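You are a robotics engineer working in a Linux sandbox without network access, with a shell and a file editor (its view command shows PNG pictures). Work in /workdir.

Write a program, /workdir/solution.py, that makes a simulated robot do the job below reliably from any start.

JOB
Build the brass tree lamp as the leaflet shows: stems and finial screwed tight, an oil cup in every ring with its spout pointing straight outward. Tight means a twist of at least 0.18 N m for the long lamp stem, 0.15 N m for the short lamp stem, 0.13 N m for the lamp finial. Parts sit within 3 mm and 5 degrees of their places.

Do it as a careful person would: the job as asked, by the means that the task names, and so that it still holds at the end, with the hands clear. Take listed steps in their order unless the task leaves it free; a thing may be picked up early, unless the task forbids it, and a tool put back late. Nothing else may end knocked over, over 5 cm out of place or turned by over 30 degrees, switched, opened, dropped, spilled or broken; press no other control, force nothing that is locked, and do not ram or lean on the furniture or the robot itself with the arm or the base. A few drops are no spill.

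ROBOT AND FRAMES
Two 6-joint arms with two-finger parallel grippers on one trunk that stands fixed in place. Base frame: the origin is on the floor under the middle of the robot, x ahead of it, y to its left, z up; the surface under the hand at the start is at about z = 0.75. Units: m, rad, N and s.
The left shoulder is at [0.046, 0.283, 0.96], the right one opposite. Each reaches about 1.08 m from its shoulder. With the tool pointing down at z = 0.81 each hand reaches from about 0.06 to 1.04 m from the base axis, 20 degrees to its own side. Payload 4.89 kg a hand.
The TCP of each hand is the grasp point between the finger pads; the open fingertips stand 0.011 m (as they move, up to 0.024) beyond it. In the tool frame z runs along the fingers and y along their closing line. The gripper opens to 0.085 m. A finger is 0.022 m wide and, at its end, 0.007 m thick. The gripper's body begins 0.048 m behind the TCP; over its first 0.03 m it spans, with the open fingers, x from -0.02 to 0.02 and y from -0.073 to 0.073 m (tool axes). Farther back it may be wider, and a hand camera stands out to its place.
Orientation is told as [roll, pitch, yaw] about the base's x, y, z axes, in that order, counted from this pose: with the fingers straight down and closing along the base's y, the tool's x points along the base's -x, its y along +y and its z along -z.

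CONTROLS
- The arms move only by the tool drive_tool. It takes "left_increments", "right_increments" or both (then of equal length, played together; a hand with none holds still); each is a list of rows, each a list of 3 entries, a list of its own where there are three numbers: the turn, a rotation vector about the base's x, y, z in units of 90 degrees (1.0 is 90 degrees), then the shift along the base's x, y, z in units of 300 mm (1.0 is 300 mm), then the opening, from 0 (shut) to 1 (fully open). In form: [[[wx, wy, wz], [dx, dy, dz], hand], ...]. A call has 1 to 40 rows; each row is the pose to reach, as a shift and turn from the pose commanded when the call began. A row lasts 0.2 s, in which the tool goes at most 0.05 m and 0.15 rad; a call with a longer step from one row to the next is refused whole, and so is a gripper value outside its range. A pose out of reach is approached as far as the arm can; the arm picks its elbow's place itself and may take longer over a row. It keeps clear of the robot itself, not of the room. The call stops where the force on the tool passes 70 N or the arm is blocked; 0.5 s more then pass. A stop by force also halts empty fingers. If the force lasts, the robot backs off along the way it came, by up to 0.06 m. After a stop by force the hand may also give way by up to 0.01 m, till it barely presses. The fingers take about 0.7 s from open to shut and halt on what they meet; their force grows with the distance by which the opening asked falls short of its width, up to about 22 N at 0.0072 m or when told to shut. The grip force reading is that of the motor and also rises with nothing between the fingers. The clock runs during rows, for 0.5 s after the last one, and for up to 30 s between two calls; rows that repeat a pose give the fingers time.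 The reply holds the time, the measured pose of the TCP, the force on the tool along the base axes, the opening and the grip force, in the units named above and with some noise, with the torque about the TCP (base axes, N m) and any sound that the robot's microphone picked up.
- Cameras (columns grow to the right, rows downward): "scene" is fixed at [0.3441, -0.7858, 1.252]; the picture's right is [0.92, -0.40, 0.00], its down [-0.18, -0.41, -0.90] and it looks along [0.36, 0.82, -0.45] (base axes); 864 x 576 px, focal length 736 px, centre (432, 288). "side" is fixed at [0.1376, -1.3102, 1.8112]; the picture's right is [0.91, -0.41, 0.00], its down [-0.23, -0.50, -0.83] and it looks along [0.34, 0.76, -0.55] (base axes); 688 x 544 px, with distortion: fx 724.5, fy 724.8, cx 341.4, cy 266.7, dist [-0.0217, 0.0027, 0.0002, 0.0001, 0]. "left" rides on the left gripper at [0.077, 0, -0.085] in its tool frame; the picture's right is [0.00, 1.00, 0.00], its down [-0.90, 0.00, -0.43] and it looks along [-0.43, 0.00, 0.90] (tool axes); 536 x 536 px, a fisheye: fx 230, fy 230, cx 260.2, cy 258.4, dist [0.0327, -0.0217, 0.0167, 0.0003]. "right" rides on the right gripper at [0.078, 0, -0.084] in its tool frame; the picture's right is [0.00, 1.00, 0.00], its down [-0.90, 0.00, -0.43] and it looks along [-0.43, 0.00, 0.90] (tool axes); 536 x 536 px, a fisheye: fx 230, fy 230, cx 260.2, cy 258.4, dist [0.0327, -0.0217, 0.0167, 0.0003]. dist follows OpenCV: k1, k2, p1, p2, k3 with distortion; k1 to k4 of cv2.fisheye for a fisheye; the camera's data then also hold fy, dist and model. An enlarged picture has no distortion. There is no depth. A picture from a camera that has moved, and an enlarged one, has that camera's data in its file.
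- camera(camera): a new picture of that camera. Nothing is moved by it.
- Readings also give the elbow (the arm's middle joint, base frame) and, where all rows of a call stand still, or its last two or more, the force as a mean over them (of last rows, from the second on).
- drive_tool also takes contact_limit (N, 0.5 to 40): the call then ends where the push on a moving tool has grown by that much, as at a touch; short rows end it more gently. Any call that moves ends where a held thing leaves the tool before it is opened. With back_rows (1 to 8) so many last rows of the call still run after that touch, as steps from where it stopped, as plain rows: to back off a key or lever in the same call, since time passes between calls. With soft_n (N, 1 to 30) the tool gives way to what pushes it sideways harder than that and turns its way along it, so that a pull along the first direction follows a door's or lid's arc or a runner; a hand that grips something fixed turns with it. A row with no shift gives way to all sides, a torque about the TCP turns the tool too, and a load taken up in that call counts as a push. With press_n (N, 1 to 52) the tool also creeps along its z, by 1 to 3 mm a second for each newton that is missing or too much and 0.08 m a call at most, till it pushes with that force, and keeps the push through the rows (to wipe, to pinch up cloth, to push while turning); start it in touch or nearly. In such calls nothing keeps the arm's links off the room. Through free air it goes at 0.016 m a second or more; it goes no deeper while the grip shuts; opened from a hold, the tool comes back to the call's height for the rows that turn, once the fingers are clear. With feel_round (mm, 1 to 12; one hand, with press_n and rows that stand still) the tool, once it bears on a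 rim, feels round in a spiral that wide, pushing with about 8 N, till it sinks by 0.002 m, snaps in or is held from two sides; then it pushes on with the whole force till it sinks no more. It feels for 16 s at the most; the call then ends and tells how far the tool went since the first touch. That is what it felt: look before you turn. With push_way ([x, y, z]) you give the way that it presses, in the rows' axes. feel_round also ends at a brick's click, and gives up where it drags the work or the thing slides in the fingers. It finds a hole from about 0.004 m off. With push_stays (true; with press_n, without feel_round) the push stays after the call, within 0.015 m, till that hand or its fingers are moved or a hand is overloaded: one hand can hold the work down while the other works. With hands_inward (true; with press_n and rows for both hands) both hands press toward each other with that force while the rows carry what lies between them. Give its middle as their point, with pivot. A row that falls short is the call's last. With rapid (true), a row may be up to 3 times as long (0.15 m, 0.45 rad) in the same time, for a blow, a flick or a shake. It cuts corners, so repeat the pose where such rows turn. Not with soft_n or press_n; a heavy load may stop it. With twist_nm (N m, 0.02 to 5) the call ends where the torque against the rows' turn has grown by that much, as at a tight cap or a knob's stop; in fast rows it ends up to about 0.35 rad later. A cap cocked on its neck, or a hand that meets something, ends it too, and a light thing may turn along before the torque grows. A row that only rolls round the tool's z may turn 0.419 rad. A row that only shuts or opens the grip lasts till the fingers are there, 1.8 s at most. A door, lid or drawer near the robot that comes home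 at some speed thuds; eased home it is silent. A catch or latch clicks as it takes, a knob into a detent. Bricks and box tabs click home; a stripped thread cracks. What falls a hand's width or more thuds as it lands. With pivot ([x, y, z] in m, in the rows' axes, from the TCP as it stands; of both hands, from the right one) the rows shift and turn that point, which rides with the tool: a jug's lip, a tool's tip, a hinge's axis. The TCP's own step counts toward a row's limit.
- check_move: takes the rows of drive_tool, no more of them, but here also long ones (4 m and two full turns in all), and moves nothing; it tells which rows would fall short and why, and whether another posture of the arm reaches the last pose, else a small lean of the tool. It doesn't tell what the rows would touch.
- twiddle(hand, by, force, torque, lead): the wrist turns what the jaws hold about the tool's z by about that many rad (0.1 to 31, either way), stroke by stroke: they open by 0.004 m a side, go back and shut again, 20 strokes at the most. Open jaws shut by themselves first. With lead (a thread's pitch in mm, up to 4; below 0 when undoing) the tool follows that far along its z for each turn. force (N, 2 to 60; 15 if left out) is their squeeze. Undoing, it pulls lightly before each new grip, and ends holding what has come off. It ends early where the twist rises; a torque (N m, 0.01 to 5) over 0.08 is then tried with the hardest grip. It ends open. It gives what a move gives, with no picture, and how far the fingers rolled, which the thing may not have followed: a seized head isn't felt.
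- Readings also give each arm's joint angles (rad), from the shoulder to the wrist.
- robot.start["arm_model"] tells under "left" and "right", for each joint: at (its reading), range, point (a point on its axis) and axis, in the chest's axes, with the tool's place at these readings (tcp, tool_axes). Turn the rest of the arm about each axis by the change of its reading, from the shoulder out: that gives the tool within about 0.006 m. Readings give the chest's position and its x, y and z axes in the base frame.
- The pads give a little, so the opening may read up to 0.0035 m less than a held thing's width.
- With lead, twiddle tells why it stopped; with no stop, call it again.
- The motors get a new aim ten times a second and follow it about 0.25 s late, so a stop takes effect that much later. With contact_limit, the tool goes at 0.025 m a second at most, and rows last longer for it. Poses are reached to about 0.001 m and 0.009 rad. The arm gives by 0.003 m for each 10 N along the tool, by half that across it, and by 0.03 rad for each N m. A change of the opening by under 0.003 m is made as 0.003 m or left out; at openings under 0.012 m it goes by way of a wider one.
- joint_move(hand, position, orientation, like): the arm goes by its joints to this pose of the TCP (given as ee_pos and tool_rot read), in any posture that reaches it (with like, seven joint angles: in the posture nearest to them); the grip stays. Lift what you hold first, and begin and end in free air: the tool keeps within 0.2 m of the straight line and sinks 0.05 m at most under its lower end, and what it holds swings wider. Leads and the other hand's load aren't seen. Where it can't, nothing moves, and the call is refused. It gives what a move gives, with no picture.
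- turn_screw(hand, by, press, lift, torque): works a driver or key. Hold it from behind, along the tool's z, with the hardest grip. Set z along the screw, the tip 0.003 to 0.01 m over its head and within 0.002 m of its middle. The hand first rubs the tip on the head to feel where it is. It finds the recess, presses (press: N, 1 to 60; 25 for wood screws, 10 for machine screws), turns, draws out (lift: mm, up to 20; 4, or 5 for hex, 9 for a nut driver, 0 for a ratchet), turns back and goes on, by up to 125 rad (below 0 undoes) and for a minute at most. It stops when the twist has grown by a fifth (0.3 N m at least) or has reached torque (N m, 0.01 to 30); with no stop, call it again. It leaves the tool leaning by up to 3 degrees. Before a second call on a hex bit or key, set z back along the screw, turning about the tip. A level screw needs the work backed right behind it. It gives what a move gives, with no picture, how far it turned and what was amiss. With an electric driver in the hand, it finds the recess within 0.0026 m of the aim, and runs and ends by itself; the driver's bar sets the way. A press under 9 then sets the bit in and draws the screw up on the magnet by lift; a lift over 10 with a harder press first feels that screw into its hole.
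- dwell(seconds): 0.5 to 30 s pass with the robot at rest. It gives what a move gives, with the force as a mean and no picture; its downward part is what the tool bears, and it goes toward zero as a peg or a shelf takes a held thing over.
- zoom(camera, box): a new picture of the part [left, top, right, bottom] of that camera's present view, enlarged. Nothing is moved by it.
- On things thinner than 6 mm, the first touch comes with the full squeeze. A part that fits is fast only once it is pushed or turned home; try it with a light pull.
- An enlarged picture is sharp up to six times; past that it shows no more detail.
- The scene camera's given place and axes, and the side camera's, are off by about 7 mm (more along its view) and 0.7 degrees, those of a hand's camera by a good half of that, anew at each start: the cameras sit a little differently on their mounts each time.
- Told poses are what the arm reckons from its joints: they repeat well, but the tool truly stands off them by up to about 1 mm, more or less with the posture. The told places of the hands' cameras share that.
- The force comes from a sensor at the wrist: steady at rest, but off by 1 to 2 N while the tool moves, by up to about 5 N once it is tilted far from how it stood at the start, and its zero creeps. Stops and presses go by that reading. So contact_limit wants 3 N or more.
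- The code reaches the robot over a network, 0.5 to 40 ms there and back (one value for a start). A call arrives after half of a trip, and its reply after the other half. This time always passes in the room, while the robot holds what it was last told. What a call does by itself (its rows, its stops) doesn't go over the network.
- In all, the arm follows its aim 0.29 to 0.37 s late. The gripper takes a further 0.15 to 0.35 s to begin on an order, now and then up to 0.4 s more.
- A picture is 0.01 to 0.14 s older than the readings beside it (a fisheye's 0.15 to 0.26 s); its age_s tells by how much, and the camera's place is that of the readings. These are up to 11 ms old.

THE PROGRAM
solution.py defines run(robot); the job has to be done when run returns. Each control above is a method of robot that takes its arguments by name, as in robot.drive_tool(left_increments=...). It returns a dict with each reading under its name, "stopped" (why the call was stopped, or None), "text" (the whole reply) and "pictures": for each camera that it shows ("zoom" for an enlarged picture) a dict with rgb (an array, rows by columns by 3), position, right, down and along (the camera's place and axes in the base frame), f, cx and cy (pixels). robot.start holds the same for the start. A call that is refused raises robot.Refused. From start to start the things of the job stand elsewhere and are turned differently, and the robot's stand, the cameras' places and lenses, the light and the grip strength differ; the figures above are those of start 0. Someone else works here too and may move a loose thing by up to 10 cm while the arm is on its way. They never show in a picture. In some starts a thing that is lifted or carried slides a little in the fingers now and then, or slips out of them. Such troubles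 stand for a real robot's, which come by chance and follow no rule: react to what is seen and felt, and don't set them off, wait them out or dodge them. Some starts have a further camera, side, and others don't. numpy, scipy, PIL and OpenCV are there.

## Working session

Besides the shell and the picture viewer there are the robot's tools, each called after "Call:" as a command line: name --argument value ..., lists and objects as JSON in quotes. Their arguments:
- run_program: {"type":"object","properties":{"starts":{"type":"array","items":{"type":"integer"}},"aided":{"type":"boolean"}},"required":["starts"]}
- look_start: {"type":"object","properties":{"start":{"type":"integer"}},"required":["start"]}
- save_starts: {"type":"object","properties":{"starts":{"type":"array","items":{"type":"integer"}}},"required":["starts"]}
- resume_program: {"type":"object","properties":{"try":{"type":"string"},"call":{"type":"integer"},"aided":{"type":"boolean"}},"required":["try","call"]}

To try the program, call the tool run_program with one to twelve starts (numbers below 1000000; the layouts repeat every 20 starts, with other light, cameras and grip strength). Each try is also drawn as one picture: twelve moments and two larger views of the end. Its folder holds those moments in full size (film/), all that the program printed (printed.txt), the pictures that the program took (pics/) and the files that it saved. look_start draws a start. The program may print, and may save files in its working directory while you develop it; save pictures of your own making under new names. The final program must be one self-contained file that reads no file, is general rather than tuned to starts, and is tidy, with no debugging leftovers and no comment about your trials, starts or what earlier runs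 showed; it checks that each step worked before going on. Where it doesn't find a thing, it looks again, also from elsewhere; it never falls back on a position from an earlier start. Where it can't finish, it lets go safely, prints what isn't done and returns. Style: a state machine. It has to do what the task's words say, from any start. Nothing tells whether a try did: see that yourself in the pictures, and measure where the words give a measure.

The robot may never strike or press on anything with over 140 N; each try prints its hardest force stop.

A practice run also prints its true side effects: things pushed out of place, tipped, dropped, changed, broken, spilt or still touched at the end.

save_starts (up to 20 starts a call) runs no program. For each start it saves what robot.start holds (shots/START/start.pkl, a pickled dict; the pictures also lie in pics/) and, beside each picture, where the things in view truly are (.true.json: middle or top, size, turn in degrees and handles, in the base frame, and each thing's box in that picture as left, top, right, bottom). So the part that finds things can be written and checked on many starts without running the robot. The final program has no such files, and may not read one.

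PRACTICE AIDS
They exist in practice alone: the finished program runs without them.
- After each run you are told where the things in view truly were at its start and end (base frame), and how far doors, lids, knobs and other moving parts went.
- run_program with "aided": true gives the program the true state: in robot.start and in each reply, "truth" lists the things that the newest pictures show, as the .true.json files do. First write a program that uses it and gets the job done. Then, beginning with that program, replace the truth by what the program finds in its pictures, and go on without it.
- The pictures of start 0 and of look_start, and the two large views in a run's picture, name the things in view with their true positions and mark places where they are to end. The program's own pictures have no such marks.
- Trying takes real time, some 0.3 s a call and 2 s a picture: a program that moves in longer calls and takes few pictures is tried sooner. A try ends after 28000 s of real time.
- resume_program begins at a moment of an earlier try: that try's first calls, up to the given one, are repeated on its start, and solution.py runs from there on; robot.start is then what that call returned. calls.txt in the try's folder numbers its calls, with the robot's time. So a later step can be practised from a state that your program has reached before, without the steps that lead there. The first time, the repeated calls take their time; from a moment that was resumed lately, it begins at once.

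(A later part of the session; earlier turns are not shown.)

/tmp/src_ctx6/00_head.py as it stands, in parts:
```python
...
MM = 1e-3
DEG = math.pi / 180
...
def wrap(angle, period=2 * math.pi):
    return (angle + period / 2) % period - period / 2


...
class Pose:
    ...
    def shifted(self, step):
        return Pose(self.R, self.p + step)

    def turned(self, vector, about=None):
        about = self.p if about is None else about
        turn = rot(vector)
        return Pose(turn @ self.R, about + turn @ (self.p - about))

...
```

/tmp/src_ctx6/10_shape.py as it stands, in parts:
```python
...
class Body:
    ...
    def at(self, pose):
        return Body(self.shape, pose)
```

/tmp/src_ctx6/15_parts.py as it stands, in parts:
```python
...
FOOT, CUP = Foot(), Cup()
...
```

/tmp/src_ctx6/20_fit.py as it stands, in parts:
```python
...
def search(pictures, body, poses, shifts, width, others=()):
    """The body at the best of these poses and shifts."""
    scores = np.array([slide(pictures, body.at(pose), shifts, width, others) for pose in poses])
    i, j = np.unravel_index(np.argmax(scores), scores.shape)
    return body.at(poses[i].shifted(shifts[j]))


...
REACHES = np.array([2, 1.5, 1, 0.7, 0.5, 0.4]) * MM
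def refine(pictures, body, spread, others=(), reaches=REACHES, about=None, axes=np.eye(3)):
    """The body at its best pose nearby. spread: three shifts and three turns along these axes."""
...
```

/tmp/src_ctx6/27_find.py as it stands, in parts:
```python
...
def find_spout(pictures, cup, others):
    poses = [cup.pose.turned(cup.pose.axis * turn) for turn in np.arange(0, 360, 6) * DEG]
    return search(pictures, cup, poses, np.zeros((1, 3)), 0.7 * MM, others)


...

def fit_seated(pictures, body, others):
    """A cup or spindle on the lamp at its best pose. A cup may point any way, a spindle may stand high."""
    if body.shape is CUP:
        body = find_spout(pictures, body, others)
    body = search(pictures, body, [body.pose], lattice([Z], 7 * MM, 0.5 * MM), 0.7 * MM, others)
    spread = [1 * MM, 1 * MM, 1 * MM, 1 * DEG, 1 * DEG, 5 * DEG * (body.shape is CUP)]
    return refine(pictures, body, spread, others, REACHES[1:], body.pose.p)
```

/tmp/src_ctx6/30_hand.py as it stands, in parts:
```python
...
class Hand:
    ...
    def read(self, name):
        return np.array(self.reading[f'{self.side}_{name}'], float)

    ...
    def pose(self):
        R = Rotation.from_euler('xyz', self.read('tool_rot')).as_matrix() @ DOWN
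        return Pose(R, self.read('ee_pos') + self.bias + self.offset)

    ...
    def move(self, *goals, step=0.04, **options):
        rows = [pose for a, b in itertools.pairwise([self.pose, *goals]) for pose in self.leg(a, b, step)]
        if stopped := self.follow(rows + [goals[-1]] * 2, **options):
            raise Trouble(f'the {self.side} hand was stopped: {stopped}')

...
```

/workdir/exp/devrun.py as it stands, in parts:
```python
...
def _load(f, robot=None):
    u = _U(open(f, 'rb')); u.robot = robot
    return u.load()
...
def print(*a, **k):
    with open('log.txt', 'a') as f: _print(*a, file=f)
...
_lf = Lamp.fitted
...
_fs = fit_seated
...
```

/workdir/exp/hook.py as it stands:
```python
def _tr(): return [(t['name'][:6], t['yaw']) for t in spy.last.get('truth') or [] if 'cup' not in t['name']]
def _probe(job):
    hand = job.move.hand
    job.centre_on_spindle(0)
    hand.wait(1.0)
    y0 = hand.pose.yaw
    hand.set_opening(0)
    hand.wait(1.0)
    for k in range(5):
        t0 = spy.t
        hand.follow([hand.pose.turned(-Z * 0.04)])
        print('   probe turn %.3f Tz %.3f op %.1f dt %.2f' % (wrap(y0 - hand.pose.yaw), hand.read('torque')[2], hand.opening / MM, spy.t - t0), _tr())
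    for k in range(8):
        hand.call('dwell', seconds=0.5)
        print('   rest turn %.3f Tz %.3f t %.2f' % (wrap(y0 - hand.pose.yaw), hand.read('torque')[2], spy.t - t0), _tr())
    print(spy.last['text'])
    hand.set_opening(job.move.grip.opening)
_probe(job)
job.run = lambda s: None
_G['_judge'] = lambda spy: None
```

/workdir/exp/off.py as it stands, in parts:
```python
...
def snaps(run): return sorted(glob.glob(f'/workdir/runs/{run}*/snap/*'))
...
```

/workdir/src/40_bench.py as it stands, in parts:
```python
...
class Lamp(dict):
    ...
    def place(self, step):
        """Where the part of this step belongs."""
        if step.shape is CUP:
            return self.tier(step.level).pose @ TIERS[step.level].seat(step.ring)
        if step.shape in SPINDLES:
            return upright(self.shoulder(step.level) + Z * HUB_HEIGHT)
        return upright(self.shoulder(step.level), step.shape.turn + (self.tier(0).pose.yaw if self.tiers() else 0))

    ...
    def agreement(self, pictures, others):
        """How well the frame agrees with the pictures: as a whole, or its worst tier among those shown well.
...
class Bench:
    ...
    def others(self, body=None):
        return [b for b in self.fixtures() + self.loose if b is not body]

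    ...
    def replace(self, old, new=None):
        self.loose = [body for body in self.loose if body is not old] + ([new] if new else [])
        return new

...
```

```bash
cd /workdir && rm exp/hook.py && grep -n -E "approach |^[a-z]|inspect|search" runs/030_start3010/log.txt | cut -c1-190 | tail -42; awk '/\] inspect/{p=1} p' runs/030_start3010/log.txt | cut -c1-200 | head -120
```

```text
48:[106 t=305 cpu=56] approach l long lamp stem [0.726 0.276 0.807] -> long lamp stem tilt 0->0 lean 0 w 28
72:[145 t=496 cpu=62] approach l oil cup [ 0.748 -0.109  0.771] -> oil cup 1 of the large lamp tier tilt 0->0 lean 0 w 41
88:[160 t=541 cpu=68] approach r oil cup [ 0.824 -0.109  0.771] -> oil cup 2 of the large lamp tier tilt 0->0 lean 15 w 41
104:[176 t=589 cpu=73] approach l oil cup [ 0.674 -0.109  0.771] -> oil cup 3 of the large lamp tier tilt 0->0 lean 0 w 41
121:[191 t=632 cpu=76] approach r oil cup [ 0.748 -0.183  0.771] -> oil cup 4 of the large lamp tier tilt 0->0 lean 0 w 41
139:[215 t=701 cpu=83] approach r oil cup [ 0.823 -0.182  0.771] -> oil cup 5 of the large lamp tier tilt 0->0 lean 0 w 41
156:[229 t=738 cpu=85] approach r oil cup [ 0.674 -0.183  0.771] -> oil cup 6 of the large lamp tier tilt 0->0 lean 0 w 41
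158:approach: the oil cup is not where it was
161:[231 t=742 cpu=86] search
170:[241 t=773 cpu=91] approach r oil cup [ 0.75  -0.182  0.771] -> oil cup 6 of the large lamp tier tilt 0->0 lean 0 w 41
188:[264 t=832 cpu=98] approach l medium lamp tier [0.91  0.216 0.766] -> medium lamp tier tilt 0->0 lean 0 w 30
204:[279 t=878 cpu=120] approach r short lamp stem [ 0.974 -0.12   0.772] -> [ 0.726 -0.192  0.772] tilt 90->90 lean 45 w 28
216:[293 t=932 cpu=121] search
222:[303 t=958 cpu=128] approach r short lamp stem [ 0.712 -0.155  0.772] -> [ 0.716 -0.154  0.758] tilt 90->0 lean 40 w 28
234:[316 t=996 cpu=129] approach l short lamp stem [ 0.716 -0.154  0.798] -> short lamp stem tilt 0->0 lean 0 w 28
258:[357 t=1197 cpu=135] approach r oil cup [ 0.748 -0.259  0.771] -> oil cup 1 of the medium lamp tier tilt 0->0 lean 15 w 41
264:lift: the right hand was stopped: stopped in row 5 (right hand): the held thing left the tool; the commanded pose is now the measured one
268:[365 t=1222 cpu=136] search
273:[375 t=1253 cpu=140] approach r oil cup [ 0.751 -0.258  0.771] -> oil cup 1 of the medium lamp tier tilt 0->0 lean 15 w 41
289:[387 t=1292 cpu=145] approach r oil cup [ 0.823 -0.259  0.771] -> oil cup 2 of the medium lamp tier tilt 0->0 lean 0 w 41
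306:[400 t=1328 cpu=150] approach r oil cup [ 0.675 -0.259  0.771] -> oil cup 3 of the medium lamp tier tilt 0->0 lean 0 w 41
325:[422 t=1386 cpu=159] approach r oil cup [ 1.007 -0.228  0.771] -> oil cup 4 of the medium lamp tier tilt 0->0 lean 30 w 41
331:lift: the right hand was stopped: stopped in row 5 (right hand): the held thing left the tool; the commanded pose is now the measured one
335:[430 t=1413 cpu=160] search
340:[442 t=1441 cpu=167] approach r oil cup [ 0.749 -0.334  0.771] -> oil cup 4 of the medium lamp tier tilt 0->0 lean 15 w 41
357:[456 t=1478 cpu=170] approach l small lamp tier [0.942 0.398 0.766] -> small lamp tier tilt 0->0 lean 0 w 30
372:[471 t=1521 cpu=203] approach r lamp finial [ 0.9   -0.25   0.794] -> [ 0.726 -0.134  0.758] tilt 0->0 lean 0 w 26
385:[485 t=1584 cpu=205] approach l lamp finial [ 0.726 -0.134  0.794] -> lamp finial tilt 0->0 lean 0 w 26
410:[532 t=1847 cpu=214] approach r oil cup [ 0.822 -0.333  0.771] -> oil cup 1 of the small lamp tier tilt 0->0 lean 15 w 41
426:[547 t=1890 cpu=218] approach r oil cup [ 0.676 -0.334  0.771] -> oil cup 2 of the small lamp tier tilt 0->0 lean 15 w 41
432:lift: the right hand was stopped: stopped in row 6 (right hand): the held thing left the tool; the commanded pose is now the measured one
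436:[554 t=1909 cpu=219] search
439:[564 t=1938 cpu=222] approach r oil cup [ 0.672 -0.338  0.771] -> oil cup 2 of the small lamp tier tilt 0->0 lean 15 w 41
458:[588 t=2008 cpu=234] approach r oil cup [ 1.025 -0.243  0.771] -> [ 0.723 -0.247  0.758] tilt 56->0 lean 29 w 46
471:[603 t=2056 cpu=235] approach r oil cup [ 0.726 -0.244  0.771] -> oil cup 3 of the small lamp tier tilt 0->0 lean 0 w 41
488:[618 t=2094 cpu=240] inspect
512:choose: no way was found to bring the oil cup 1 of the large lamp tier
515:[645 t=2235 cpu=339] search
532:[657 t=2269 cpu=417] approach l oil cup [0.863 0.052 0.848] -> [0.712 0.246 0.758] tilt 4->0 lean 58 w 50
550:[677 t=2344 cpu=419] search
554:choose: no way was found to bring the oil cup 1 of the large lamp tier
558:choose: no way was found to bring the oil cup 1 of the large lamp tier
[618 t=2094 cpu=240] inspect
    lamp: shift [-0.25 -0.13  0.23] yaws [-0.2 45.3  1.2] agr [0.67 0.59 0.62 0.53 0.56 0.47 0.58]
    plan: []
    seated oil cup off [-0.18  0.5  -1.19] tilt 0.3 turn 5.2 agr 0.67
    lamp: shift [ 0.12 -0.6  -0.01] yaws [-0.1 45.3  1.3] agr [0.87 0.67 0.   0.32 0.   0.   0.  ]
    seated oil cup off [-0.36 -0.15 -7.17] tilt 0.2 turn -0.6 agr 0.78
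    plan: []
    seated oil cup off [ 0.06  0.56 -1.09] tilt 0.2 turn -0.0 agr 0.67
    seated oil cup off [-0.09  0.46 -0.63] tilt 0.2 turn -0.4 agr 0.63
    seated oil cup off [-0.15  0.96 -0.35] tilt 0.3 turn -2.1 agr 0.72
    seated oil cup off [-0.35  0.83 -0.01] tilt 0.6 turn -0.5 agr 0.68
    seated oil cup off [-0.12  0.12 -0.16] tilt 0.1 turn 0.2 agr 0.72
    seated oil cup off [ 0.01  0.57 -0.41] tilt 0.2 turn -0.5 agr 0.67
    seated oil cup off [ 0.41  0.36 -0.38] tilt 0.3 turn 0.0 agr 0.66
    seated oil cup off [-0.09 -0.02  0.05] tilt 0.2 turn 0.2 agr 0.69
    seated oil cup off [ 0.43  0.63 -0.44] tilt 0.2 turn 0.2 agr 0.72
    seated oil cup off [-0.13  0.95  0.22] tilt 0.3 turn 2.6 agr 0.68
    seated oil cup off [-0.54  0.32 -0.64] tilt 0.3 turn 4.9 agr 0.60
    lamp: shift [ 0.08  0.45 -0.32] yaws [-0.2 45.3  1.4] agr [0.82 0.69 0.65 0.62 0.6  0.5  0.57]
    seated oil cup off [ 0.18 -0.38 -0.71] tilt 0.2 turn -0.0 agr 0.49
    seated oil cup off [-0.25  0.66  0.65] tilt 0.4 turn -0.0 agr 0.78
[643 t=2202 cpu=288] choose
    plan: []
    stray: seeds 0 views 1 None 0s
choose: no way was found to bring the oil cup 1 of the large lamp tier
[645 t=2235 cpu=339] recover
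[645 t=2235 cpu=339] choose
[645 t=2235 cpu=339] search
    lamp: shift [-0.08  0.06  0.15] yaws [-0.2 45.2  1.5] agr [0.65 0.55 0.6  0.53 0.57 0.47 0.58]
    plan: []
    stray: seeds 63 views 5 ('oil cup', array([0.863, 0.052, 0.848]), 'tilt 4 agr 0.67 like 0.88') 20s
    seated oil cup off [-0.11  0.19 -0.76] tilt 0.0 turn 0.1 agr 0.70
    seated oil cup off [-0.01  0.13 -0.66] tilt 0.1 turn -0.1 agr 0.66
    seated oil cup off [-0.05  0.59 -0.16] tilt 0.3 turn -0.3 agr 0.74
    seated oil cup off [-0.33  0.46  0.32] tilt 0.3 turn 0.5 agr 0.66
    seated oil cup off [-0.22 -0.2  -0.11] tilt 0.1 turn -0.5 agr 0.64
    seated oil cup off [-0.08  0.18 -0.17] tilt 0.2 turn -0.6 agr 0.71
    seated oil cup off [0.29 0.26 0.05] tilt 0.2 turn -0.6 agr 0.70
    seated oil cup off [-0.04 -0.5   0.16] tilt 0.1 turn 0.1 agr 0.72
    seated oil cup off [ 0.47  0.22 -0.49] tilt 0.2 turn 0.2 agr 0.72
    seated oil cup off [-0.16  0.61  0.37] tilt 0.2 turn -0.4 agr 0.73
    seated oil cup off [-0.91  0.49 -0.06] tilt 0.2 turn 2.8 agr 0.68
    seated oil cup off [-0.29  0.55  0.47] tilt 0.4 turn -0.2 agr 0.77
[657 t=2269 cpu=398] choose
[657 t=2269 cpu=417] approach l oil cup [0.863 0.052 0.848] -> [0.712 0.246 0.758] tilt 4->0 lean 58 w 50
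    close: shift [ 0.09 -0.94  0.  ] turn -0.4 agr 0.53 like 0.87
[660 t=2310 cpu=418] grasp
      felt False off goal [ 0.44 -0.42  0.29]
[662 t=2317 cpu=418] lift
[663 t=2319 cpu=418] carry
[664 t=2324 cpu=419] aim
    held: shift [ 2.56 -0.1  -3.59] turn [-0.1 10.1 -0.4] agr 0.24->0.75 like 0.95
[665 t=2324 cpu=419] lower
    #669 l 8 rows {'contact_limit': 4.0} -> stopped in row 5 (left hand): touch F[-0.6  0.6  1.7] T[ 0.02 -0.09  0.11] op 49.8
      felt True off goal [-0.28 -0.77  5.79]
[670 t=2333 cpu=419] aim
    held: shift [-0.2 -0.   0.4] turn [-0.   1.9  0.2] agr 0.76->0.77 like 0.88
[671 t=2333 cpu=419] lower
    #675 l 9 rows {'contact_limit': 4.0} -> stopped in row 5 (left hand): touch F[-0.4  0.5  2. ] T[ 0.11 -0.07  0.08] op 49.8
      felt True off goal [ 0.27 -0.52  5.08]
[675 t=2340 cpu=419] release
[677 t=2344 cpu=419] choose
[677 t=2344 cpu=419] search
    plan: [('oil cup', [0.714, 0.239, 0.771], 0)]
[687 t=2371 cpu=423] choose
    plan: [('oil cup', [0.714, 0.239, 0.771], 0)]
choose: no way was found to bring the oil cup 1 of the large lamp tier
[695 t=2422 cpu=747] recover
[695 t=2422 cpu=747] choose
    plan: [('oil cup', [0.715, 0.239, 0.771], 0)]
choose: no way was found to bring the oil cup 1 of the large lamp tier
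[703 t=2473 cpu=1095] recover
[703 t=2473 cpu=1095] choose
[703 t=2473 cpu=1095] finish
Not done: the oil cup 1 of the large lamp tier is not in its place.
JUDGE [('lamp f', -90.0, 0, 0.81), ('large ', -30.0, 0, 0.842), ('medium', -90.0, 0, 0.928), ('small ', -89.0, 0, 0.996)]
JUDGE cups 12 6:1/0/0 6:1/0/0 6:137/-124/0 6:0/0/0 6:1/0/0 6:1/-1/0 4:1/0/0 4:1/0/0 4:2/1/0 4:1/0/0 3:1/1/0 3:1/0/0
```

```bash
cd /workdir && cat exp/off.py; cat exp/p6.py; ls runs/030_start3010/snap | grep -E "inspect|check" | tail -8
```

```text
exec(open('/workdir/exp/dev.py').read())
_src=open('/workdir/src/20_fit.py').read()
exec(_src.replace("self.nearness_maps, self.silhouettes = {}, {}","self.nearness_maps, self.silhouettes = {}, {}; self.raw = data['rgb']"))
exec(open('/workdir/exp/devrun.py').read());print=_print
def snaps(run): return sorted(glob.glob(f'/workdir/runs/{run}*/snap/*'))
def snap(run,key): return _load([f for f in snaps(run) if key in f.split('/')[-1]][0])
exec(open('/workdir/exp/off.py').read())
for key in ('0077_choose.pkl','0089_choose.pkl'):
    job,name,n=snap('028_start2073',key);b=job.bench;print(key)
    for it in range(6):
        step=next(s for s in STEPS if s not in b.lamp);t=time.time();m=Planner(b,job.hands).next_move(step)
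        if not m: print('FAIL');break
        print(' ',m.body.shape.name,m.hand.side,'DRAG'*m.dragged,m.step and describe(m.step),m.body.middle,'->',m.body.at(m.goal).middle,'tilt %.0f hold %.0f lean %.0f'%(m.goal.tilt/DEG,m.grip.hold.height/MM,angle_between((m.body.pose@m.grip.tool).axis,-Z)/DEG),'%.0fs'%(time.time()-t))
        b.replace(m.body)
        if m.step: b.lamp[m.step]=m.body.at(m.goal)
        else: b.replace(None,m.body.at(m.goal))
0546_check.pics
0546_check.pkl
0578_check.pics
0578_check.pkl
0617_check.pics
0617_check.pkl
0618_inspect.pics
0618_inspect.pkl
```

```bash
cd /workdir && python3 - <<'E'
p='src/27_find.py'
s=open(p).read()
old=s[s.index('def fit_seated('):]
new='''def fit_seated(pictures, body, others):
    """A cup or spindle on the lamp at its best pose. It may point another way or stand high, if that fits clearly better."""
    astray = find_spout(pictures, body, others) if body.shape is CUP else body
    astray = search(pictures, astray, [astray.pose], np.linspace(0 * Z, 7 * MM * Z, 15), 0.7 * MM, others)
    spread = [1 * MM, 1 * MM, 1 * MM, 1 * DEG, 1 * DEG, 5 * DEG * (body.shape is CUP)]
    body, astray = (refine(pictures, start, spread, others, REACHES[1:], start.pose.p) for start in (body, astray))
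    return astray if agreement(pictures, astray, others) > agreement(pictures, body, others) + 0.02 else body
'''
open('/tmp/old_fit_seated.py','w').write(old.replace('fit_seated','old_fit_seated'))
open(p,'w').write(s.replace(old,new))
E
cat exp/dev.py; cat > exp/s1.py <<'E'
exec(open('/workdir/exp/off.py').read())
exec(open('/tmp/old_fit_seated.py').read())
import sys
def rel(r,ref): return (r.pose.p-ref.p)[2]/MM, wrap(r.pose.yaw-ref.yaw)/DEG, np.linalg.norm((r.pose.p-ref.p)[:2])/MM
rows=[]
for run in sys.argv[1:]:
    f=[x for x in snaps(run) if x.endswith('inspect.pkl')][0]
    job,_,_=_load(f); pics=_load(f[:-3]+'pics')[:5]; b=job.bench
    b.lamp=_lf(b.lamp,pics,[]); L=b.lamp
    for step in [s for s in L if s.shape is CUP]:
        pl=L.place(step); oth=b.others(L[step]); body=L[step].at(pl)
        o=old_fit_seated(pics,body,oth); n=_fs(pics,body,oth)
        res=[rel(_fs(pics,body.at(pl.turned(Z*t*DEG).shifted(Z*dz*MM)),oth),pl) for t,dz in ((6,0),(-12,0),(90,0),(0,-4))]
        print(run[-4:],step.level,step.ring,'old z%.1f t%.1f a%.1f'%rel(o,pl),'| new z%.1f t%.1f a%.1f'%rel(n,pl),'agr %.2f'%agreement(pics,n,oth),'| t6 %.1f t-12 %.1f t90 %.1f z-4 %.1f'%(res[0][1],res[1][1],res[2][1],res[3][0]),flush=True)
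E
(python3 exp/s1.py 030_start3010 030_start3031 030_start3141 > /tmp/a.txt &  python3 exp/s1.py 028_start2214 028_start2136 030_start3139 > /tmp/b.txt; wait); cat /tmp/a.txt /tmp/b.txt
```

```text
import glob,pickle,sys,time
sys.path.insert(0,'/workdir/exp')
import rect
for _f in sorted(glob.glob('/workdir/src/*.py')):
    exec(compile(open(_f).read(),_f,'exec'))
NOM=Pose(np.array([[0,1,0],[-0.90286,0,-0.42993],[-0.42993,0,0.90286]]).T,[0.0769,0,-0.0843])
def oldpic(e,mount=NOM,ee=False):
    p=e['pic'];C=Rotation.from_matrix(np.stack([p['right'],p['down'],p['along']],1)).as_matrix()
    tool=Pose(C,p['position'])@NOM.inv()
    if ee: tool=Pose(tool.R,e['p'])
    P=Picture(p,tool,mount,np.full(3,255.));P.raw=p['rgb'];return P
def overlay(P,bodies,others=(),s=1,crop=None,txt=''):
    im=cv2.resize(np.clip(P.raw,0,255).astype(np.uint8),None,fx=s,fy=s,interpolation=cv2.INTER_CUBIC)
    for k,b in enumerate(bodies):
        idx=P.visible_edges(b,list(bodies[:k])+list(bodies[k+1:])+list(others),most=3000)
        if not len(idx): continue
        px,n=P.edge_pixels(b,idx);st,w=P.find_edges(px,n,3.)
        lim=max(1.2,0.25*MM*P.pixels_per_metre(b.middle))
        for q,a,c in zip(px,st,w):
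            cv2.circle(im,tuple(np.round(((q+.5)*s-.5)*16).astype(int)),14,(0,160,0) if c>0 and abs(a)<lim else (0,60,255),-1,cv2.LINE_AA,4)
    if txt: cv2.putText(im,txt,(4,14),0,.5,(0,255,255),1)
    return im
def aspic(P):
    C=P.camera
    return dict(position=C.p,right=C.R[:,0],down=C.R[:,1],along=C.R[:,2],f=P.f,cx=P.centre[0]+.5,cy=P.centre[1]+.5,rgb=P.raw)
def morph(shape,lofts):
    import copy
    s=copy.copy(shape);V=np.concatenate([l.reshape(-1,3) for l in lofts]);s.vertices=V
    s.points=V[s.ends[:,0]]*(1-s.along[:,None])+V[s.ends[:,1]]*s.along[:,None];return s
np.set_printoptions(precision=3,suppress=True,linewidth=160)
def load(run,mounts=None):
    d=pickle.load(open(f'/workdir/runs/{run}/log.pkl','rb'));out={}
    for side,L in d['log'].items():
        white=np.max([white_level(e[1]['rgb']) for e in L[:1]],0)
        for tag,data,R,p,op in L:
            tool=Pose(R,p)
            P=Picture(data,tool,mounts[side] if mounts else TOLD_MOUNT,white,[Body(Shape([box_loft(*b) for b in gripper_boxes(op)[:8]],spacing=1.0),tool)]);P.raw=data['rgb']
            out.setdefault(side,{}).setdefault(tag,[]).append(P)
    return out,d['truth']
RUNS=['009_start%d'%s for s in (1,4,8,10,13,18)]
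def cload(r):
    M=pickle.load(open('/workdir/exp/mounts.pkl','rb'))[r]
    D,T=load(r,{s:Pose(*M[s][:2]) for s in M})
    return D,M
def aligned(r):
    D,M=cload(r);d=M['right'][2]-M['left'][2]
    for L in D['left'].values():
        for P in L: P.tool=P.tool.shifted(d);P.camera=P.camera.shifted(d)
    return D,M['right'][2]
def planview(plan,bodies=(),h=0,s=1.):
    im=np.dstack([plan.layer(h,lambda p:p.raw[...,c].astype(np.float32))[0] for c in range(3)]).clip(0,255).astype(np.uint8)
    for b in bodies:
        if b.shape.radius>.2: pts=b.skin[b.skin[:,2]<plan.level+.01]
        else: pts=b.skin[::3]
        im[plan.cells(pts)]=(0,255,0) if b.shape not in SPINDLES else [(0,255,255),(0,80,255),(255,255,255)][SPINDLES.index(b.shape)]
    return cv2.resize(np.ascontiguousarray(im.transpose(1,0,2)[::-1,::-1]),None,fx=s,fy=s)
Still running in the background as job /tmp/bash_jobs.1000/a9795e20d7bf (pid 32586).
```

```bash
cat /tmp/a.txt /tmp/b.txt; top -bn1 | head -15
```

```text
3010 0 0 old z-1.2 t5.2 a0.5 | new z-0.6 t-0.2 a0.6 agr 0.66 | t6 5.8 t-12 5.8 t90 5.8 z-4 -1.2
3010 0 1 old z-1.1 t-0.1 a0.2 | new z-0.7 t-0.2 a0.3 agr 0.69 | t6 1.6 t-12 -0.2 t90 -0.2 z-4 -3.5
3010 0 2 old z-0.7 t-0.6 a0.1 | new z-0.4 t-0.9 a0.2 agr 0.63 | t6 2.0 t-12 -0.9 t90 -0.9 z-4 -0.7
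3010 0 3 old z-0.3 t-0.5 a0.5 | new z-0.1 t-0.5 a0.5 agr 0.76 | t6 -0.5 t-12 -0.5 t90 -0.5 z-4 -0.4
3010 0 4 old z0.3 t0.3 a0.6 | new z0.0 t-0.1 a0.6 agr 0.66 | t6 3.7 t-12 0.3 t90 0.3 z-4 0.3
3010 0 5 old z-0.4 t-0.7 a0.2 | new z-0.4 t-0.7 a0.2 agr 0.65 | t6 4.4 t-12 -8.1 t90 -0.7 z-4 -1.0
3010 1 0 old z-0.4 t-0.7 a0.2 | new z-0.2 t-0.8 a0.2 agr 0.70 | t6 -0.8 t-12 -0.8 t90 -0.8 z-4 -0.6
3010 1 1 old z0.0 t-0.9 a0.4 | new z0.0 t-0.9 a0.4 agr 0.72 | t6 -0.9 t-12 -0.9 t90 -0.9 z-4 -0.2
3010 1 2 old z0.0 t0.3 a0.5 | new z0.0 t0.3 a0.5 agr 0.70 | t6 2.2 t-12 0.3 t90 0.3 z-4 0.0
3010 1 3 old z-0.5 t0.2 a0.6 | new z-0.5 t0.2 a0.6 agr 0.69 | t6 2.8 t-12 0.2 t90 0.2 z-4 -0.6
3010 2 0 old z0.0 t-0.1 a0.8 | new z0.0 t-0.1 a0.8 agr 0.74 | t6 -0.1 t-12 -0.1 t90 -0.1 z-4 0.0
3010 2 1 old z-0.2 t2.1 a0.9 | new z0.0 t-0.3 a1.1 agr 0.70 | t6 2.3 t-12 2.3 t90 2.3 z-4 -0.2
3010 2 2 old z0.5 t0.2 a0.4 | new z0.3 t0.2 a0.4 agr 0.79 | t6 2.0 t-12 0.2 t90 0.2 z-4 0.5
3031 0 0 old z-0.6 t-0.3 a0.4 | new z-0.4 t-0.3 a0.5 agr 0.68 | t6 4.1 t-12 -0.3 t90 -0.3 z-4 -0.6
3031 0 1 old z-0.6 t-0.4 a0.7 | new z-0.6 t-0.4 a0.7 agr 0.69 | t6 1.6 t-12 -0.4 t90 -0.4 z-4 -0.6
3031 0 2 old z-0.6 t-0.0 a0.3 | new z-0.4 t-0.1 a0.3 agr 0.68 | t6 1.3 t-12 -0.1 t90 -0.1 z-4 -0.6
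3031 0 3 old z-0.6 t-0.5 a0.5 | new z-0.4 t-0.5 a0.5 agr 0.70 | t6 -0.5 t-12 -0.5 t90 -0.5 z-4 -0.6
3031 0 4 old z-0.3 t0.4 a0.2 | new z-0.1 t0.7 a0.2 agr 0.61 | t6 4.8 t-12 0.7 t90 0.7 z-4 -0.1
3031 0 5 old z-0.2 t-0.4 a0.3 | new z-0.2 t-0.4 a0.3 agr 0.68 | t6 4.6 t-12 -0.4 t90 -0.4 z-4 -0.5
3031 1 0 old z-0.1 t-0.1 a0.5 | new z-0.1 t-0.1 a0.5 agr 0.66 | t6 3.1 t-12 -0.1 t90 -0.1 z-4 -0.1
3031 1 1 old z-0.1 t0.4 a0.7 | new z-0.1 t0.4 a0.7 agr 0.72 | t6 2.8 t-12 0.4 t90 0.4 z-4 -0.1
3031 1 2 old z0.2 t0.6 a0.2 | new z0.0 t0.7 a0.3 agr 0.74 | t6 2.2 t-12 0.6 t90 0.6 z-4 0.2
3031 1 3 old z-0.2 t0.0 a0.3 | new z-0.2 t0.0 a0.3 agr 0.70 | t6 3.4 t-12 0.0 t90 0.0 z-4 -0.3
3031 2 0 old z0.3 t-0.5 a0.2 | new z0.2 t-0.5 a0.2 agr 0.77 | t6 -0.5 t-12 -0.5 t90 -0.5 z-4 0.3
3031 2 1 old z0.4 t-0.4 a0.2 | new z-0.1 t-0.6 a0.3 agr 0.76 | t6 -0.4 t-12 -0.4 t90 -0.4 z-4 0.4
3031 2 2 old z-0.0 t0.0 a0.1 | new z-0.0 t0.0 a0.1 agr 0.72 | t6 1.2 t-12 0.0 t90 0.0 z-4 -0.1
3141 0 0 old z-0.4 t-0.6 a0.6 | new z-0.1 t-0.1 a0.4 agr 0.80 | t6 -0.1 t-12 -0.1 t90 -0.1 z-4 -0.5
3141 0 1 old z-0.2 t-0.4 a0.2 | new z-0.2 t-0.4 a0.2 agr 0.79 | t6 -0.4 t-12 -0.4 t90 -0.4 z-4 -0.2
3141 0 2 old z0.6 t-0.3 a0.3 | new z0.2 t-0.2 a0.3 agr 0.76 | t6 -0.3 t-12 -0.3 t90 -0.3 z-4 0.4
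3141 0 3 old z0.2 t-0.3 a0.1 | new z-0.0 t-0.3 a0.1 agr 0.77 | t6 -0.3 t-12 -0.3 t90 -0.3 z-4 0.2
3141 0 4 old z0.2 t-0.2 a0.6 | new z-0.0 t-0.2 a0.6 agr 0.69 | t6 -0.2 t-12 -0.2 t90 -0.2 z-4 0.2
3141 0 5 old z-0.5 t-0.6 a0.6 | new z-0.2 t-0.6 a0.6 agr 0.75 | t6 -0.6 t-12 -0.6 t90 -0.6 z-4 -0.1
3141 1 0 old z-0.1 t0.3 a0.2 | new z-0.1 t0.3 a0.2 agr 0.77 | t6 0.3 t-12 0.3 t90 0.3 z-4 -0.1
2214 0 0 old z0.7 t0.1 a0.4 | new z0.7 t0.1 a0.4 agr 0.71 | t6 0.1 t-12 0.1 t90 0.1 z-4 -2.3
2214 0 1 old z-0.8 t-0.4 a0.6 | new z-0.7 t-0.5 a0.6 agr 0.70 | t6 -0.5 t-12 -0.5 t90 -0.5 z-4 -0.8
2214 0 2 old z0.3 t-0.4 a0.4 | new z-0.2 t-0.7 a0.5 agr 0.66 | t6 -0.4 t-12 -0.4 t90 -0.4 z-4 -1.2
2214 0 3 old z-0.5 t-0.6 a0.5 | new z-0.3 t-0.6 a0.5 agr 0.66 | t6 -0.6 t-12 -0.6 t90 -0.6 z-4 -0.5
2214 0 4 old z-0.3 t0.5 a0.5 | new z-0.3 t0.5 a0.5 agr 0.65 | t6 2.3 t-12 0.5 t90 0.5 z-4 -0.8
2214 0 5 old z-2.7 t1.4 a0.2 | new z-0.4 t0.8 a0.8 agr 0.70 | t6 2.5 t-12 0.8 t90 0.8 z-4 -0.8
2214 1 0 old z-0.6 t-0.3 a0.4 | new z-0.3 t-0.5 a0.4 agr 0.75 | t6 -0.5 t-12 -0.5 t90 -0.5 z-4 -0.6
2214 1 1 old z-0.9 t0.2 a0.0 | new z-0.7 t0.5 a0.1 agr 0.66 | t6 0.5 t-12 0.5 t90 0.5 z-4 -0.8
2214 1 2 old z-0.4 t0.4 a0.7 | new z-0.3 t0.4 a0.6 agr 0.77 | t6 2.0 t-12 0.4 t90 0.4 z-4 -0.4
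2214 1 3 old z-0.6 t0.6 a0.1 | new z-0.5 t0.7 a0.1 agr 0.73 | t6 4.0 t-12 0.7 t90 0.7 z-4 -0.6
2214 2 0 old z-0.2 t0.5 a0.4 | new z-0.2 t0.5 a0.4 agr 0.75 | t6 0.5 t-12 0.5 t90 0.5 z-4 -0.1
2214 2 1 old z-0.5 t-0.3 a0.7 | new z-0.4 t-0.3 a0.7 agr 0.76 | t6 -0.3 t-12 -0.3 t90 -0.3 z-4 -0.6
2214 2 2 old z-0.2 t0.2 a0.3 | new z-0.2 t0.2 a0.3 agr 0.74 | t6 2.8 t-12 0.2 t90 0.2 z-4 -0.2
2136 0 0 old z-1.1 t0.9 a0.4 | new z-0.1 t-1.3 a0.7 agr 0.64 | t6 3.7 t-12 -1.3 t90 -1.3 z-4 -1.1
2136 0 1 old z-0.3 t-0.1 a0.2 | new z-0.2 t-0.2 a0.2 agr 0.68 | t6 -0.2 t-12 -0.2 t90 -0.2 z-4 -0.3
2136 0 2 old z-0.9 t0.3 a0.5 | new z-0.6 t0.0 a0.5 agr 0.63 | t6 0.0 t-12 0.0 t90 0.0 z-4 -0.9
2136 0 3 old z-0.5 t0.1 a0.8 | new z-0.4 t0.3 a0.5 agr 0.65 | t6 0.3 t-12 0.3 t90 0.3 z-4 -1.1
2136 0 4 old z-0.2 t0.2 a0.5 | new z-0.3 t0.2 a0.5 agr 0.62 | t6 0.2 t-12 0.2 t90 0.2 z-4 -0.2
2136 0 5 old z-0.6 t0.7 a0.5 | new z-0.5 t0.7 a0.5 agr 0.66 | t6 6.1 t-12 0.7 t90 0.7 z-4 -0.6
2136 1 0 old z0.2 t-0.2 a0.5 | new z0.1 t-0.2 a0.6 agr 0.68 | t6 -0.2 t-12 -0.2 t90 -0.2 z-4 0.1
2136 1 1 old z-0.4 t0.3 a0.4 | new z-0.4 t0.3 a0.4 agr 0.72 | t6 0.3 t-12 0.3 t90 0.3 z-4 -0.4
2136 1 2 old z-0.1 t0.6 a0.3 | new z-0.1 t0.6 a0.3 agr 0.70 | t6 1.9 t-12 0.6 t90 0.6 z-4 -0.1
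2136 1 3 old z-0.2 t0.1 a0.3 | new z-0.2 t0.1 a0.3 agr 0.68 | t6 1.8 t-12 0.1 t90 0.1 z-4 -0.2
3139 0 0 old z-0.4 t2.7 a0.5 | new z-0.5 t0.5 a0.5 agr 0.76 | t6 2.7 t-12 2.7 t90 2.7 z-4 -1.1
3139 0 1 old z-0.6 t0.6 a0.5 | new z-0.4 t0.6 a0.5 agr 0.80 | t6 2.6 t-12 0.6 t90 0.6 z-4 -0.6
3139 0 2 old z-0.4 t-0.9 a0.5 | new z-0.2 t-1.0 a0.6 agr 0.76 | t6 1.1 t-12 -1.0 t90 -1.0 z-4 -0.3
3139 0 3 old z-0.3 t-0.1 a0.4 | new z-0.3 t-0.1 a0.4 agr 0.74 | t6 -0.1 t-12 -0.1 t90 -0.1 z-4 -0.3
3139 0 4 old z0.3 t0.5 a0.4 | new z0.1 t0.6 a0.4 agr 0.71 | t6 0.5 t-12 0.5 t90 0.5 z-4 0.3
3139 0 5 old z-0.6 t-0.6 a0.3 | new z-0.4 t-0.6 a0.3 agr 0.74 | t6 -0.6 t-12 -0.6 t90 -0.6 z-4 -0.4
3139 1 0 old z-0.4 t0.1 a0.5 | new z-0.2 t0.1 a0.5 agr 0.75 | t6 0.1 t-12 0.1 t90 0.1 z-4 -0.4
3139 1 1 old z-0.3 t-0.1 a0.4 | new z-0.3 t-0.1 a0.4 agr 0.76 | t6 -0.1 t-12 -0.1 t90 -0.1 z-4 -0.3
3139 1 2 old z-0.2 t0.1 a0.2 | new z-0.2 t0.1 a0.2 agr 0.74 | t6 1.8 t-12 0.1 t90 0.1 z-4 -0.2
3139 1 3 old z-0.8 t-1.0 a0.0 | new z-0.6 t-0.9 a0.0 agr 0.79 | t6 -0.9 t-12 -0.9 t90 -0.9 z-4 -0.8
top - 18:29:49 up 13:55,  0 users,  load average: 2.10, 1.80, 1.02
Tasks: 84 total, 3 running, 81 sleep, 0 d-sleep, 0 stopped, 0 zombie
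%Cpu(s):100.0 us,  0.0 sy,  0.0 ni,  0.0 id,  0.0 wa,  0.0 hi,  0.0 si,  0.0 st 
MiB Mem :   3984.7 total,   3149.7 free,    693.3 used,    387.2 buff/cache     
MiB Swap:      0.0 total,      0.0 free,      0.0 used.   3291.5 avail Mem 

  PID USER      PR  NI    VIRT    RES    SHR S  %CPU  %MEM     TIME+ COMMAND
32592 agent     20   0  684060 214992  54248 R  98.9   5.3   9:41.77 python3.13
32593 agent     20   0  684980 215812  54168 R  98.9   5.3   9:43.07 python3.13
    1 root      10 -10   67180  14612  10052 S   0.0   0.4   3:51.07 process_a+
    2 root      20   0       0      0      0 S   0.0   0.0   0:00.01 kthreadd
    3 root      20   0       0      0      0 S   0.0   0.0   0:00.00 pool_work+
    4 root       0 -20       0      0      0 I   0.0   0.0   0:00.00 kworker/R+
    5 root       0 -20       0      0      0 I   0.0   0.0   0:00.00 kworker/R+
    6 root       0 -20       0      0      0 I   0.0   0.0   0:00.00 kworker/R+
```

```bash
cd /workdir && kill -- -$(cat /tmp/bash_jobs.1000/a9795e20d7bf/pid); grep -n -B16 -A28 "does not sit" runs/030_start3141/log.txt | cut -c1-200; cat > exp/s2.py <<'E'
exec(open('/workdir/exp/off.py').read())
exec(open('/tmp/old_fit_seated.py').read())
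def rel(r,ref): return (r.pose.p-ref.p)[2]/MM, wrap(r.pose.yaw-ref.yaw)/DEG, np.linalg.norm((r.pose.p-ref.p)[:2])/MM
for run in sys.argv[1:]:
  for f in [x for x in snaps(run) if x.endswith('check.pkl')]:
    job,_,_=_load(f); step=job.move.step
    if step.shape is not CUP: continue
    pics=_load(f[:-3]+'pics')[:1]; b=job.bench
    b.lamp=_lf(b.lamp,pics,b.loose); L=b.lamp
    pl=L.place(step); oth=b.others(L[step]); body=L[step].at(pl)
    o=old_fit_seated(pics,body,oth); n=_fs(pics,body,oth)
    res=[rel(_fs(pics,body.at(pl.turned(Z*t*DEG).shifted(Z*dz*MM)),oth),pl) for t,dz in ((5,0),(-7,0),(0,-4))]
    print(run[-4:],step.level,step.ring,'old z%.1f t%.1f a%.1f'%rel(o,pl),'| new z%.1f t%.1f a%.1f'%rel(n,pl),'agr %.2f'%agreement(pics,n,oth),'| t5 %.1f t-7 %.1f z-4 %.1f'%(res[0][1],res[1][1],res[2][0]),flush=True)
E
(timeout 400 python3 exp/s2.py 030_start3141 030_start3010 > /tmp/a.txt &  timeout 400 python3 exp/s2.py 028_start2214 028_start2136 > /tmp/b.txt; wait); cat /tmp/a.txt /tmp/b.txt
```

```text
322-    close: shift [-0.16 -0.13  0.  ] turn 0.0 agr 0.82 like 0.94
323-[417 t=1504 cpu=133] grasp
324-      felt False off goal [-0.04 -0.5   0.54]
325-[419 t=1511 cpu=133] lift
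326-[420 t=1513 cpu=133] carry
327-[421 t=1519 cpu=134] aim
328-    held: shift [ 0.08  0.04 -0.76] turn [-0.2  0.1  0.2] agr 0.50->0.86 like 0.95
329-    lamp: shift [ 0.04 -0.13  0.49] yaws [-0.2 44.8 -0.3] agr [0.59 0.79 0.73 0.57 0.62 0.73 0.68]
330-[422 t=1519 cpu=136] lower
331-      felt False off goal [0.01 0.67 1.84]
332-[426 t=1530 cpu=136] release
333-[428 t=1534 cpu=136] check
334-    lamp: shift [-0.33 -0.2  -0.13] yaws [-0.2 44.8 -0.2] agr [0.71 0.73 0.71 0.49 0.42 0.65 0.72]
335-    seated oil cup off [0.11 0.69 0.17] tilt 0.3 turn 5.5 agr 0.83
336-    lamp: shift [ 0.18  0.19 -0.52] yaws [-0.2 45.1 -0.1] agr [0.8  0.79 0.82 0.67 0.76 0.73 0.73]
337-    seated oil cup off [0.38 0.78 0.01] tilt 0.2 turn 5.8 agr 0.71
338:check: the oil cup 1 of the small lamp tier does not sit as it should
339-[438 t=1562 cpu=145] recover
340-[438 t=1562 cpu=145] choose
341-[438 t=1562 cpu=145] approach l oil cup [0.723 0.052 1.004] -> oil cup 1 of the small lamp tier tilt 0->0 lean 0 w 41
342-    close: shift [-0.   -0.81  0.  ] turn -5.8 agr 0.95 like 0.96
343-[440 t=1574 cpu=146] grasp
344-      felt False off goal [-0.29 -0.24 -0.62]
345-[442 t=1582 cpu=146] lift
346-[443 t=1584 cpu=146] carry
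347-[444 t=1586 cpu=146] aim
348-    held: shift [ 0.33 -0.04 -0.25] turn [ 0.1 -0.1 -0. ] agr 0.78->0.82 like 0.97
349-    lamp: shift [-0.14 -0.37  0.24] yaws [-0.  45.2 -0.1] agr [0.61 0.79 0.63 0.59 0.65 0.76 0.68]
350-[445 t=1586 cpu=148] lower
351-      felt False off goal [0.29 0.06 1.5 ]
352-[449 t=1596 cpu=148] release
353-[451 t=1601 cpu=148] check
354-    lamp: shift [ 0.15 -0.04  0.09] yaws [ 0.  45.2 -0.1] agr [0.58 0.74 0.69 0.54 0.55 0.69 0.66]
355-    seated oil cup off [0.16 0.27 0.58] tilt 0.2 turn -0.0 agr 0.96
356-[452 t=1601 cpu=150] choose
357-[452 t=1601 cpu=150] approach r oil cup [ 0.724 -0.334  0.772] -> oil cup 2 of the small lamp tier tilt 0->0 lean 0 w 41
358-    close: shift [-0.07 -0.64  0.  ] turn 0.5 agr 0.57 like 0.93
359-[455 t=1614 cpu=150] grasp
360-      felt False off goal [ 0.27 -0.11 -0.32]
361-[457 t=1620 cpu=150] lift
362-[458 t=1623 cpu=150] carry
363-[460 t=1635 cpu=152] aim
364-    held: shift [ 0.62  0.03 -1.12] turn [ 0.1  0.2 -0.1] agr 0.71->0.81 like 0.94
365-    lamp: shift [-0.06  0.15  0.09] yaws [-0.1 45.  -0.3] agr [0.71 0.71 0.3  0.66 0.42 0.73 0.73]
366-[461 t=1635 cpu=154] lower
3141 0 0 old z1.0 t-6.2 a0.2 | new z1.0 t-6.2 a0.2 agr 0.43 | t5 -6.4 t-7 -6.5 z-4 1.0
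3141 0 1 old z0.8 t-0.1 a0.3 | new z0.6 t-0.1 a0.3 agr 0.87 | t5 -0.1 t-7 -0.1 z-4 0.8
3141 0 2 old z1.1 t-0.1 a0.5 | new z0.7 t-0.2 a0.7 agr 0.89 | t5 -0.1 t-7 -0.1 z-4 1.1
3141 0 3 old z0.6 t0.1 a0.3 | new z0.4 t0.1 a0.2 agr 0.93 | t5 0.1 t-7 0.1 z-4 0.6
3141 0 4 old z0.9 t-5.8 a0.6 | new z0.5 t-0.2 a0.7 agr 0.93 | t5 -0.2 t-7 -0.2 z-4 -0.5
3141 0 5 old z1.1 t0.1 a0.6 | new z1.1 t0.1 a0.6 agr 0.84 | t5 -0.2 t-7 -0.2 z-4 1.1
3141 1 0 old z0.5 t0.0 a0.1 | new z0.4 t0.0 a0.2 agr 0.94 | t5 0.0 t-7 0.0 z-4 0.5
3141 1 1 old z0.6 t0.5 a0.1 | new z0.4 t0.5 a0.2 agr 0.93 | t5 0.5 t-7 0.5 z-4 0.6
3141 1 2 old z-0.0 t-0.2 a0.6 | new z0.2 t-0.2 a0.6 agr 0.89 | t5 -0.2 t-7 -0.2 z-4 -0.0
3141 1 3 old z1.2 t-0.2 a0.3 | new z1.2 t-0.2 a0.3 agr 0.88 | t5 -0.2 t-7 -0.2 z-4 1.0
3141 2 0 old z0.2 t5.5 a0.7 | new z0.4 t-0.1 a0.7 agr 0.96 | t5 0.1 t-7 0.1 z-4 0.1
3141 2 0 old z0.6 t-0.0 a0.3 | new z0.3 t-0.0 a0.4 agr 0.96 | t5 -0.0 t-7 -0.0 z-4 0.6
3141 2 1 old z0.9 t-0.3 a0.1 | new z0.6 t-0.2 a0.3 agr 0.94 | t5 -0.3 t-7 -0.3 z-4 0.9
3141 2 2 old z0.9 t0.3 a0.1 | new z0.6 t0.4 a0.2 agr 0.91 | t5 0.3 t-7 0.3 z-4 0.9
3010 0 0 old z0.8 t-0.2 a0.1 | new z0.5 t-0.2 a0.2 agr 0.90 | t5 -0.2 t-7 -0.2 z-4 0.8
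3010 0 1 old z0.5 t0.7 a0.1 | new z0.5 t0.7 a0.1 agr 0.90 | t5 0.7 t-7 0.7 z-4 0.4
3010 0 2 old z0.6 t-0.3 a0.4 | new z0.4 t-0.3 a0.4 agr 0.88 | t5 -0.3 t-7 -0.3 z-4 0.6
3010 0 3 old z-1.5 t-0.0 a0.1 | new z0.3 t-0.1 a0.7 agr 0.91 | t5 -0.2 t-7 -0.2 z-4 -3.9
3010 0 4 old z1.8 t-0.5 a0.1 | new z0.4 t-0.4 a0.6 agr 0.81 | t5 -0.5 t-7 -0.5 z-4 1.8
3010 0 5 old z-1.6 t4.3 a0.0 | new z0.5 t0.1 a0.7 agr 0.85 | t5 0.2 t-7 0.2 z-4 -1.9
3010 1 0 old z0.2 t-0.3 a0.0 | new z0.2 t-0.3 a0.0 agr 0.91 | t5 -0.4 t-7 -0.4 z-4 0.2
3010 1 1 old z0.7 t0.1 a0.4 | new z0.3 t0.1 a0.5 agr 0.93 | t5 0.1 t-7 0.1 z-4 0.7
3010 1 2 old z-0.0 t6.2 a0.7 | new z-0.0 t0.0 a0.7 agr 0.87 | t5 0.3 t-7 0.3 z-4 -2.5
3010 1 3 old z0.7 t0.3 a0.3 | new z0.4 t0.3 a0.5 agr 0.87 | t5 0.4 t-7 0.3 z-4 0.7
3010 2 0 old z-0.2 t0.1 a0.6 | new z-0.2 t0.1 a0.6 agr 0.93 | t5 0.3 t-7 0.3 z-4 -0.0
3010 2 1 old z3.2 t3.9 a0.5 | new z3.2 t3.9 a0.5 agr 0.59 | t5 3.6 t-7 3.6 z-4 2.6
3010 2 2 old z1.4 t-0.1 a0.3 | new z0.6 t-0.2 a0.5 agr 0.93 | t5 -0.1 t-7 -0.1 z-4 1.4
2214 0 0 old z0.8 t0.1 a0.2 | new z0.5 t0.1 a0.4 agr 0.92 | t5 0.1 t-7 0.1 z-4 0.8
2214 0 1 old z0.5 t0.2 a0.4 | new z0.4 t0.2 a0.4 agr 0.83 | t5 0.2 t-7 0.2 z-4 0.5
2214 0 2 old z0.5 t0.1 a0.2 | new z0.4 t0.1 a0.2 agr 0.90 | t5 0.0 t-7 0.0 z-4 0.5
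2214 0 3 old z0.5 t0.0 a0.2 | new z0.4 t-0.0 a0.2 agr 0.92 | t5 -0.0 t-7 -0.0 z-4 0.5
2214 0 4 old z-0.0 t0.1 a0.2 | new z0.1 t0.1 a0.3 agr 0.93 | t5 0.1 t-7 0.1 z-4 -0.0
2214 0 5 old z0.8 t0.1 a0.3 | new z0.4 t0.1 a0.5 agr 0.83 | t5 0.1 t-7 0.1 z-4 0.8
2214 1 0 old z-0.1 t-0.1 a0.3 | new z0.2 t-0.1 a0.5 agr 0.95 | t5 -0.1 t-7 -0.1 z-4 -0.1
2214 1 1 old z0.4 t-0.1 a0.1 | new z0.4 t-0.1 a0.1 agr 0.95 | t5 -0.1 t-7 -0.1 z-4 0.5
2214 1 2 old z-0.5 t0.4 a0.7 | new z-0.1 t0.3 a0.9 agr 0.89 | t5 0.4 t-7 0.2 z-4 -0.5
2214 1 3 old z0.3 t-0.3 a0.2 | new z0.2 t-0.3 a0.3 agr 0.90 | t5 -0.3 t-7 -0.3 z-4 0.3
2214 2 0 old z0.7 t0.3 a0.4 | new z0.3 t0.3 a0.5 agr 0.97 | t5 0.3 t-7 0.3 z-4 0.7
2214 2 1 old z0.9 t-0.3 a0.2 | new z0.7 t-0.3 a0.4 agr 0.95 | t5 -0.3 t-7 -0.3 z-4 0.9
2214 2 2 old z0.8 t-0.3 a0.1 | new z0.6 t-0.2 a0.1 agr 0.93 | t5 -0.3 t-7 -0.3 z-4 0.8
2136 0 0 old z1.2 t-0.2 a0.2 | new z0.7 t-0.1 a0.5 agr 0.87 | t5 -0.2 t-7 -0.2 z-4 1.2
2136 0 1 old z0.8 t0.0 a0.4 | new z0.5 t0.0 a0.5 agr 0.89 | t5 0.0 t-7 0.0 z-4 0.8
2136 0 2 old z0.0 t0.2 a0.3 | new z0.2 t0.2 a0.4 agr 0.90 | t5 0.2 t-7 0.2 z-4 0.0
2136 0 3 old z-0.7 t0.0 a0.3 | new z-0.2 t0.2 a0.6 agr 0.85 | t5 0.1 t-7 0.1 z-4 -0.7
2136 0 4 old z1.0 t-0.6 a0.5 | new z1.0 t-0.6 a0.5 agr 0.82 | t5 -0.6 t-7 -0.6 z-4 1.0
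2136 0 5 old z0.8 t0.3 a0.3 | new z0.5 t0.3 a0.4 agr 0.77 | t5 0.3 t-7 0.3 z-4 0.8
2136 1 0 old z1.5 t-0.2 a0.4 | new z0.3 t-0.1 a0.8 agr 0.95 | t5 -0.3 t-7 -0.3 z-4 1.5
2136 1 1 old z0.2 t-0.1 a0.2 | new z0.2 t-0.1 a0.2 agr 0.86 | t5 -0.1 t-7 -0.1 z-4 0.4
2136 1 2 old z-0.1 t-0.2 a0.5 | new z-0.1 t-0.2 a0.5 agr 0.75 | t5 -0.3 t-7 -0.3 z-4 -0.1
2136 1 3 old z0.5 t0.4 a0.2 | new z0.3 t0.5 a0.3 agr 0.85 | t5 0.4 t-7 0.4 z-4 0.5
2136 2 0 old z0.9 t0.2 a0.2 | new z0.2 t0.3 a0.5 agr 0.95 | t5 0.2 t-7 0.2 z-4 0.9
2136 2 1 old z0.7 t0.0 a0.4 | new z0.4 t0.0 a0.6 agr 0.91 | t5 -0.0 t-7 -0.0 z-4 0.9
2136 2 2 old z-4.0 t-0.0 a0.2 | new z-0.1 t-0.7 a0.8 agr 0.77 | t5 5.6 t-7 5.6 z-4 -4.0
```

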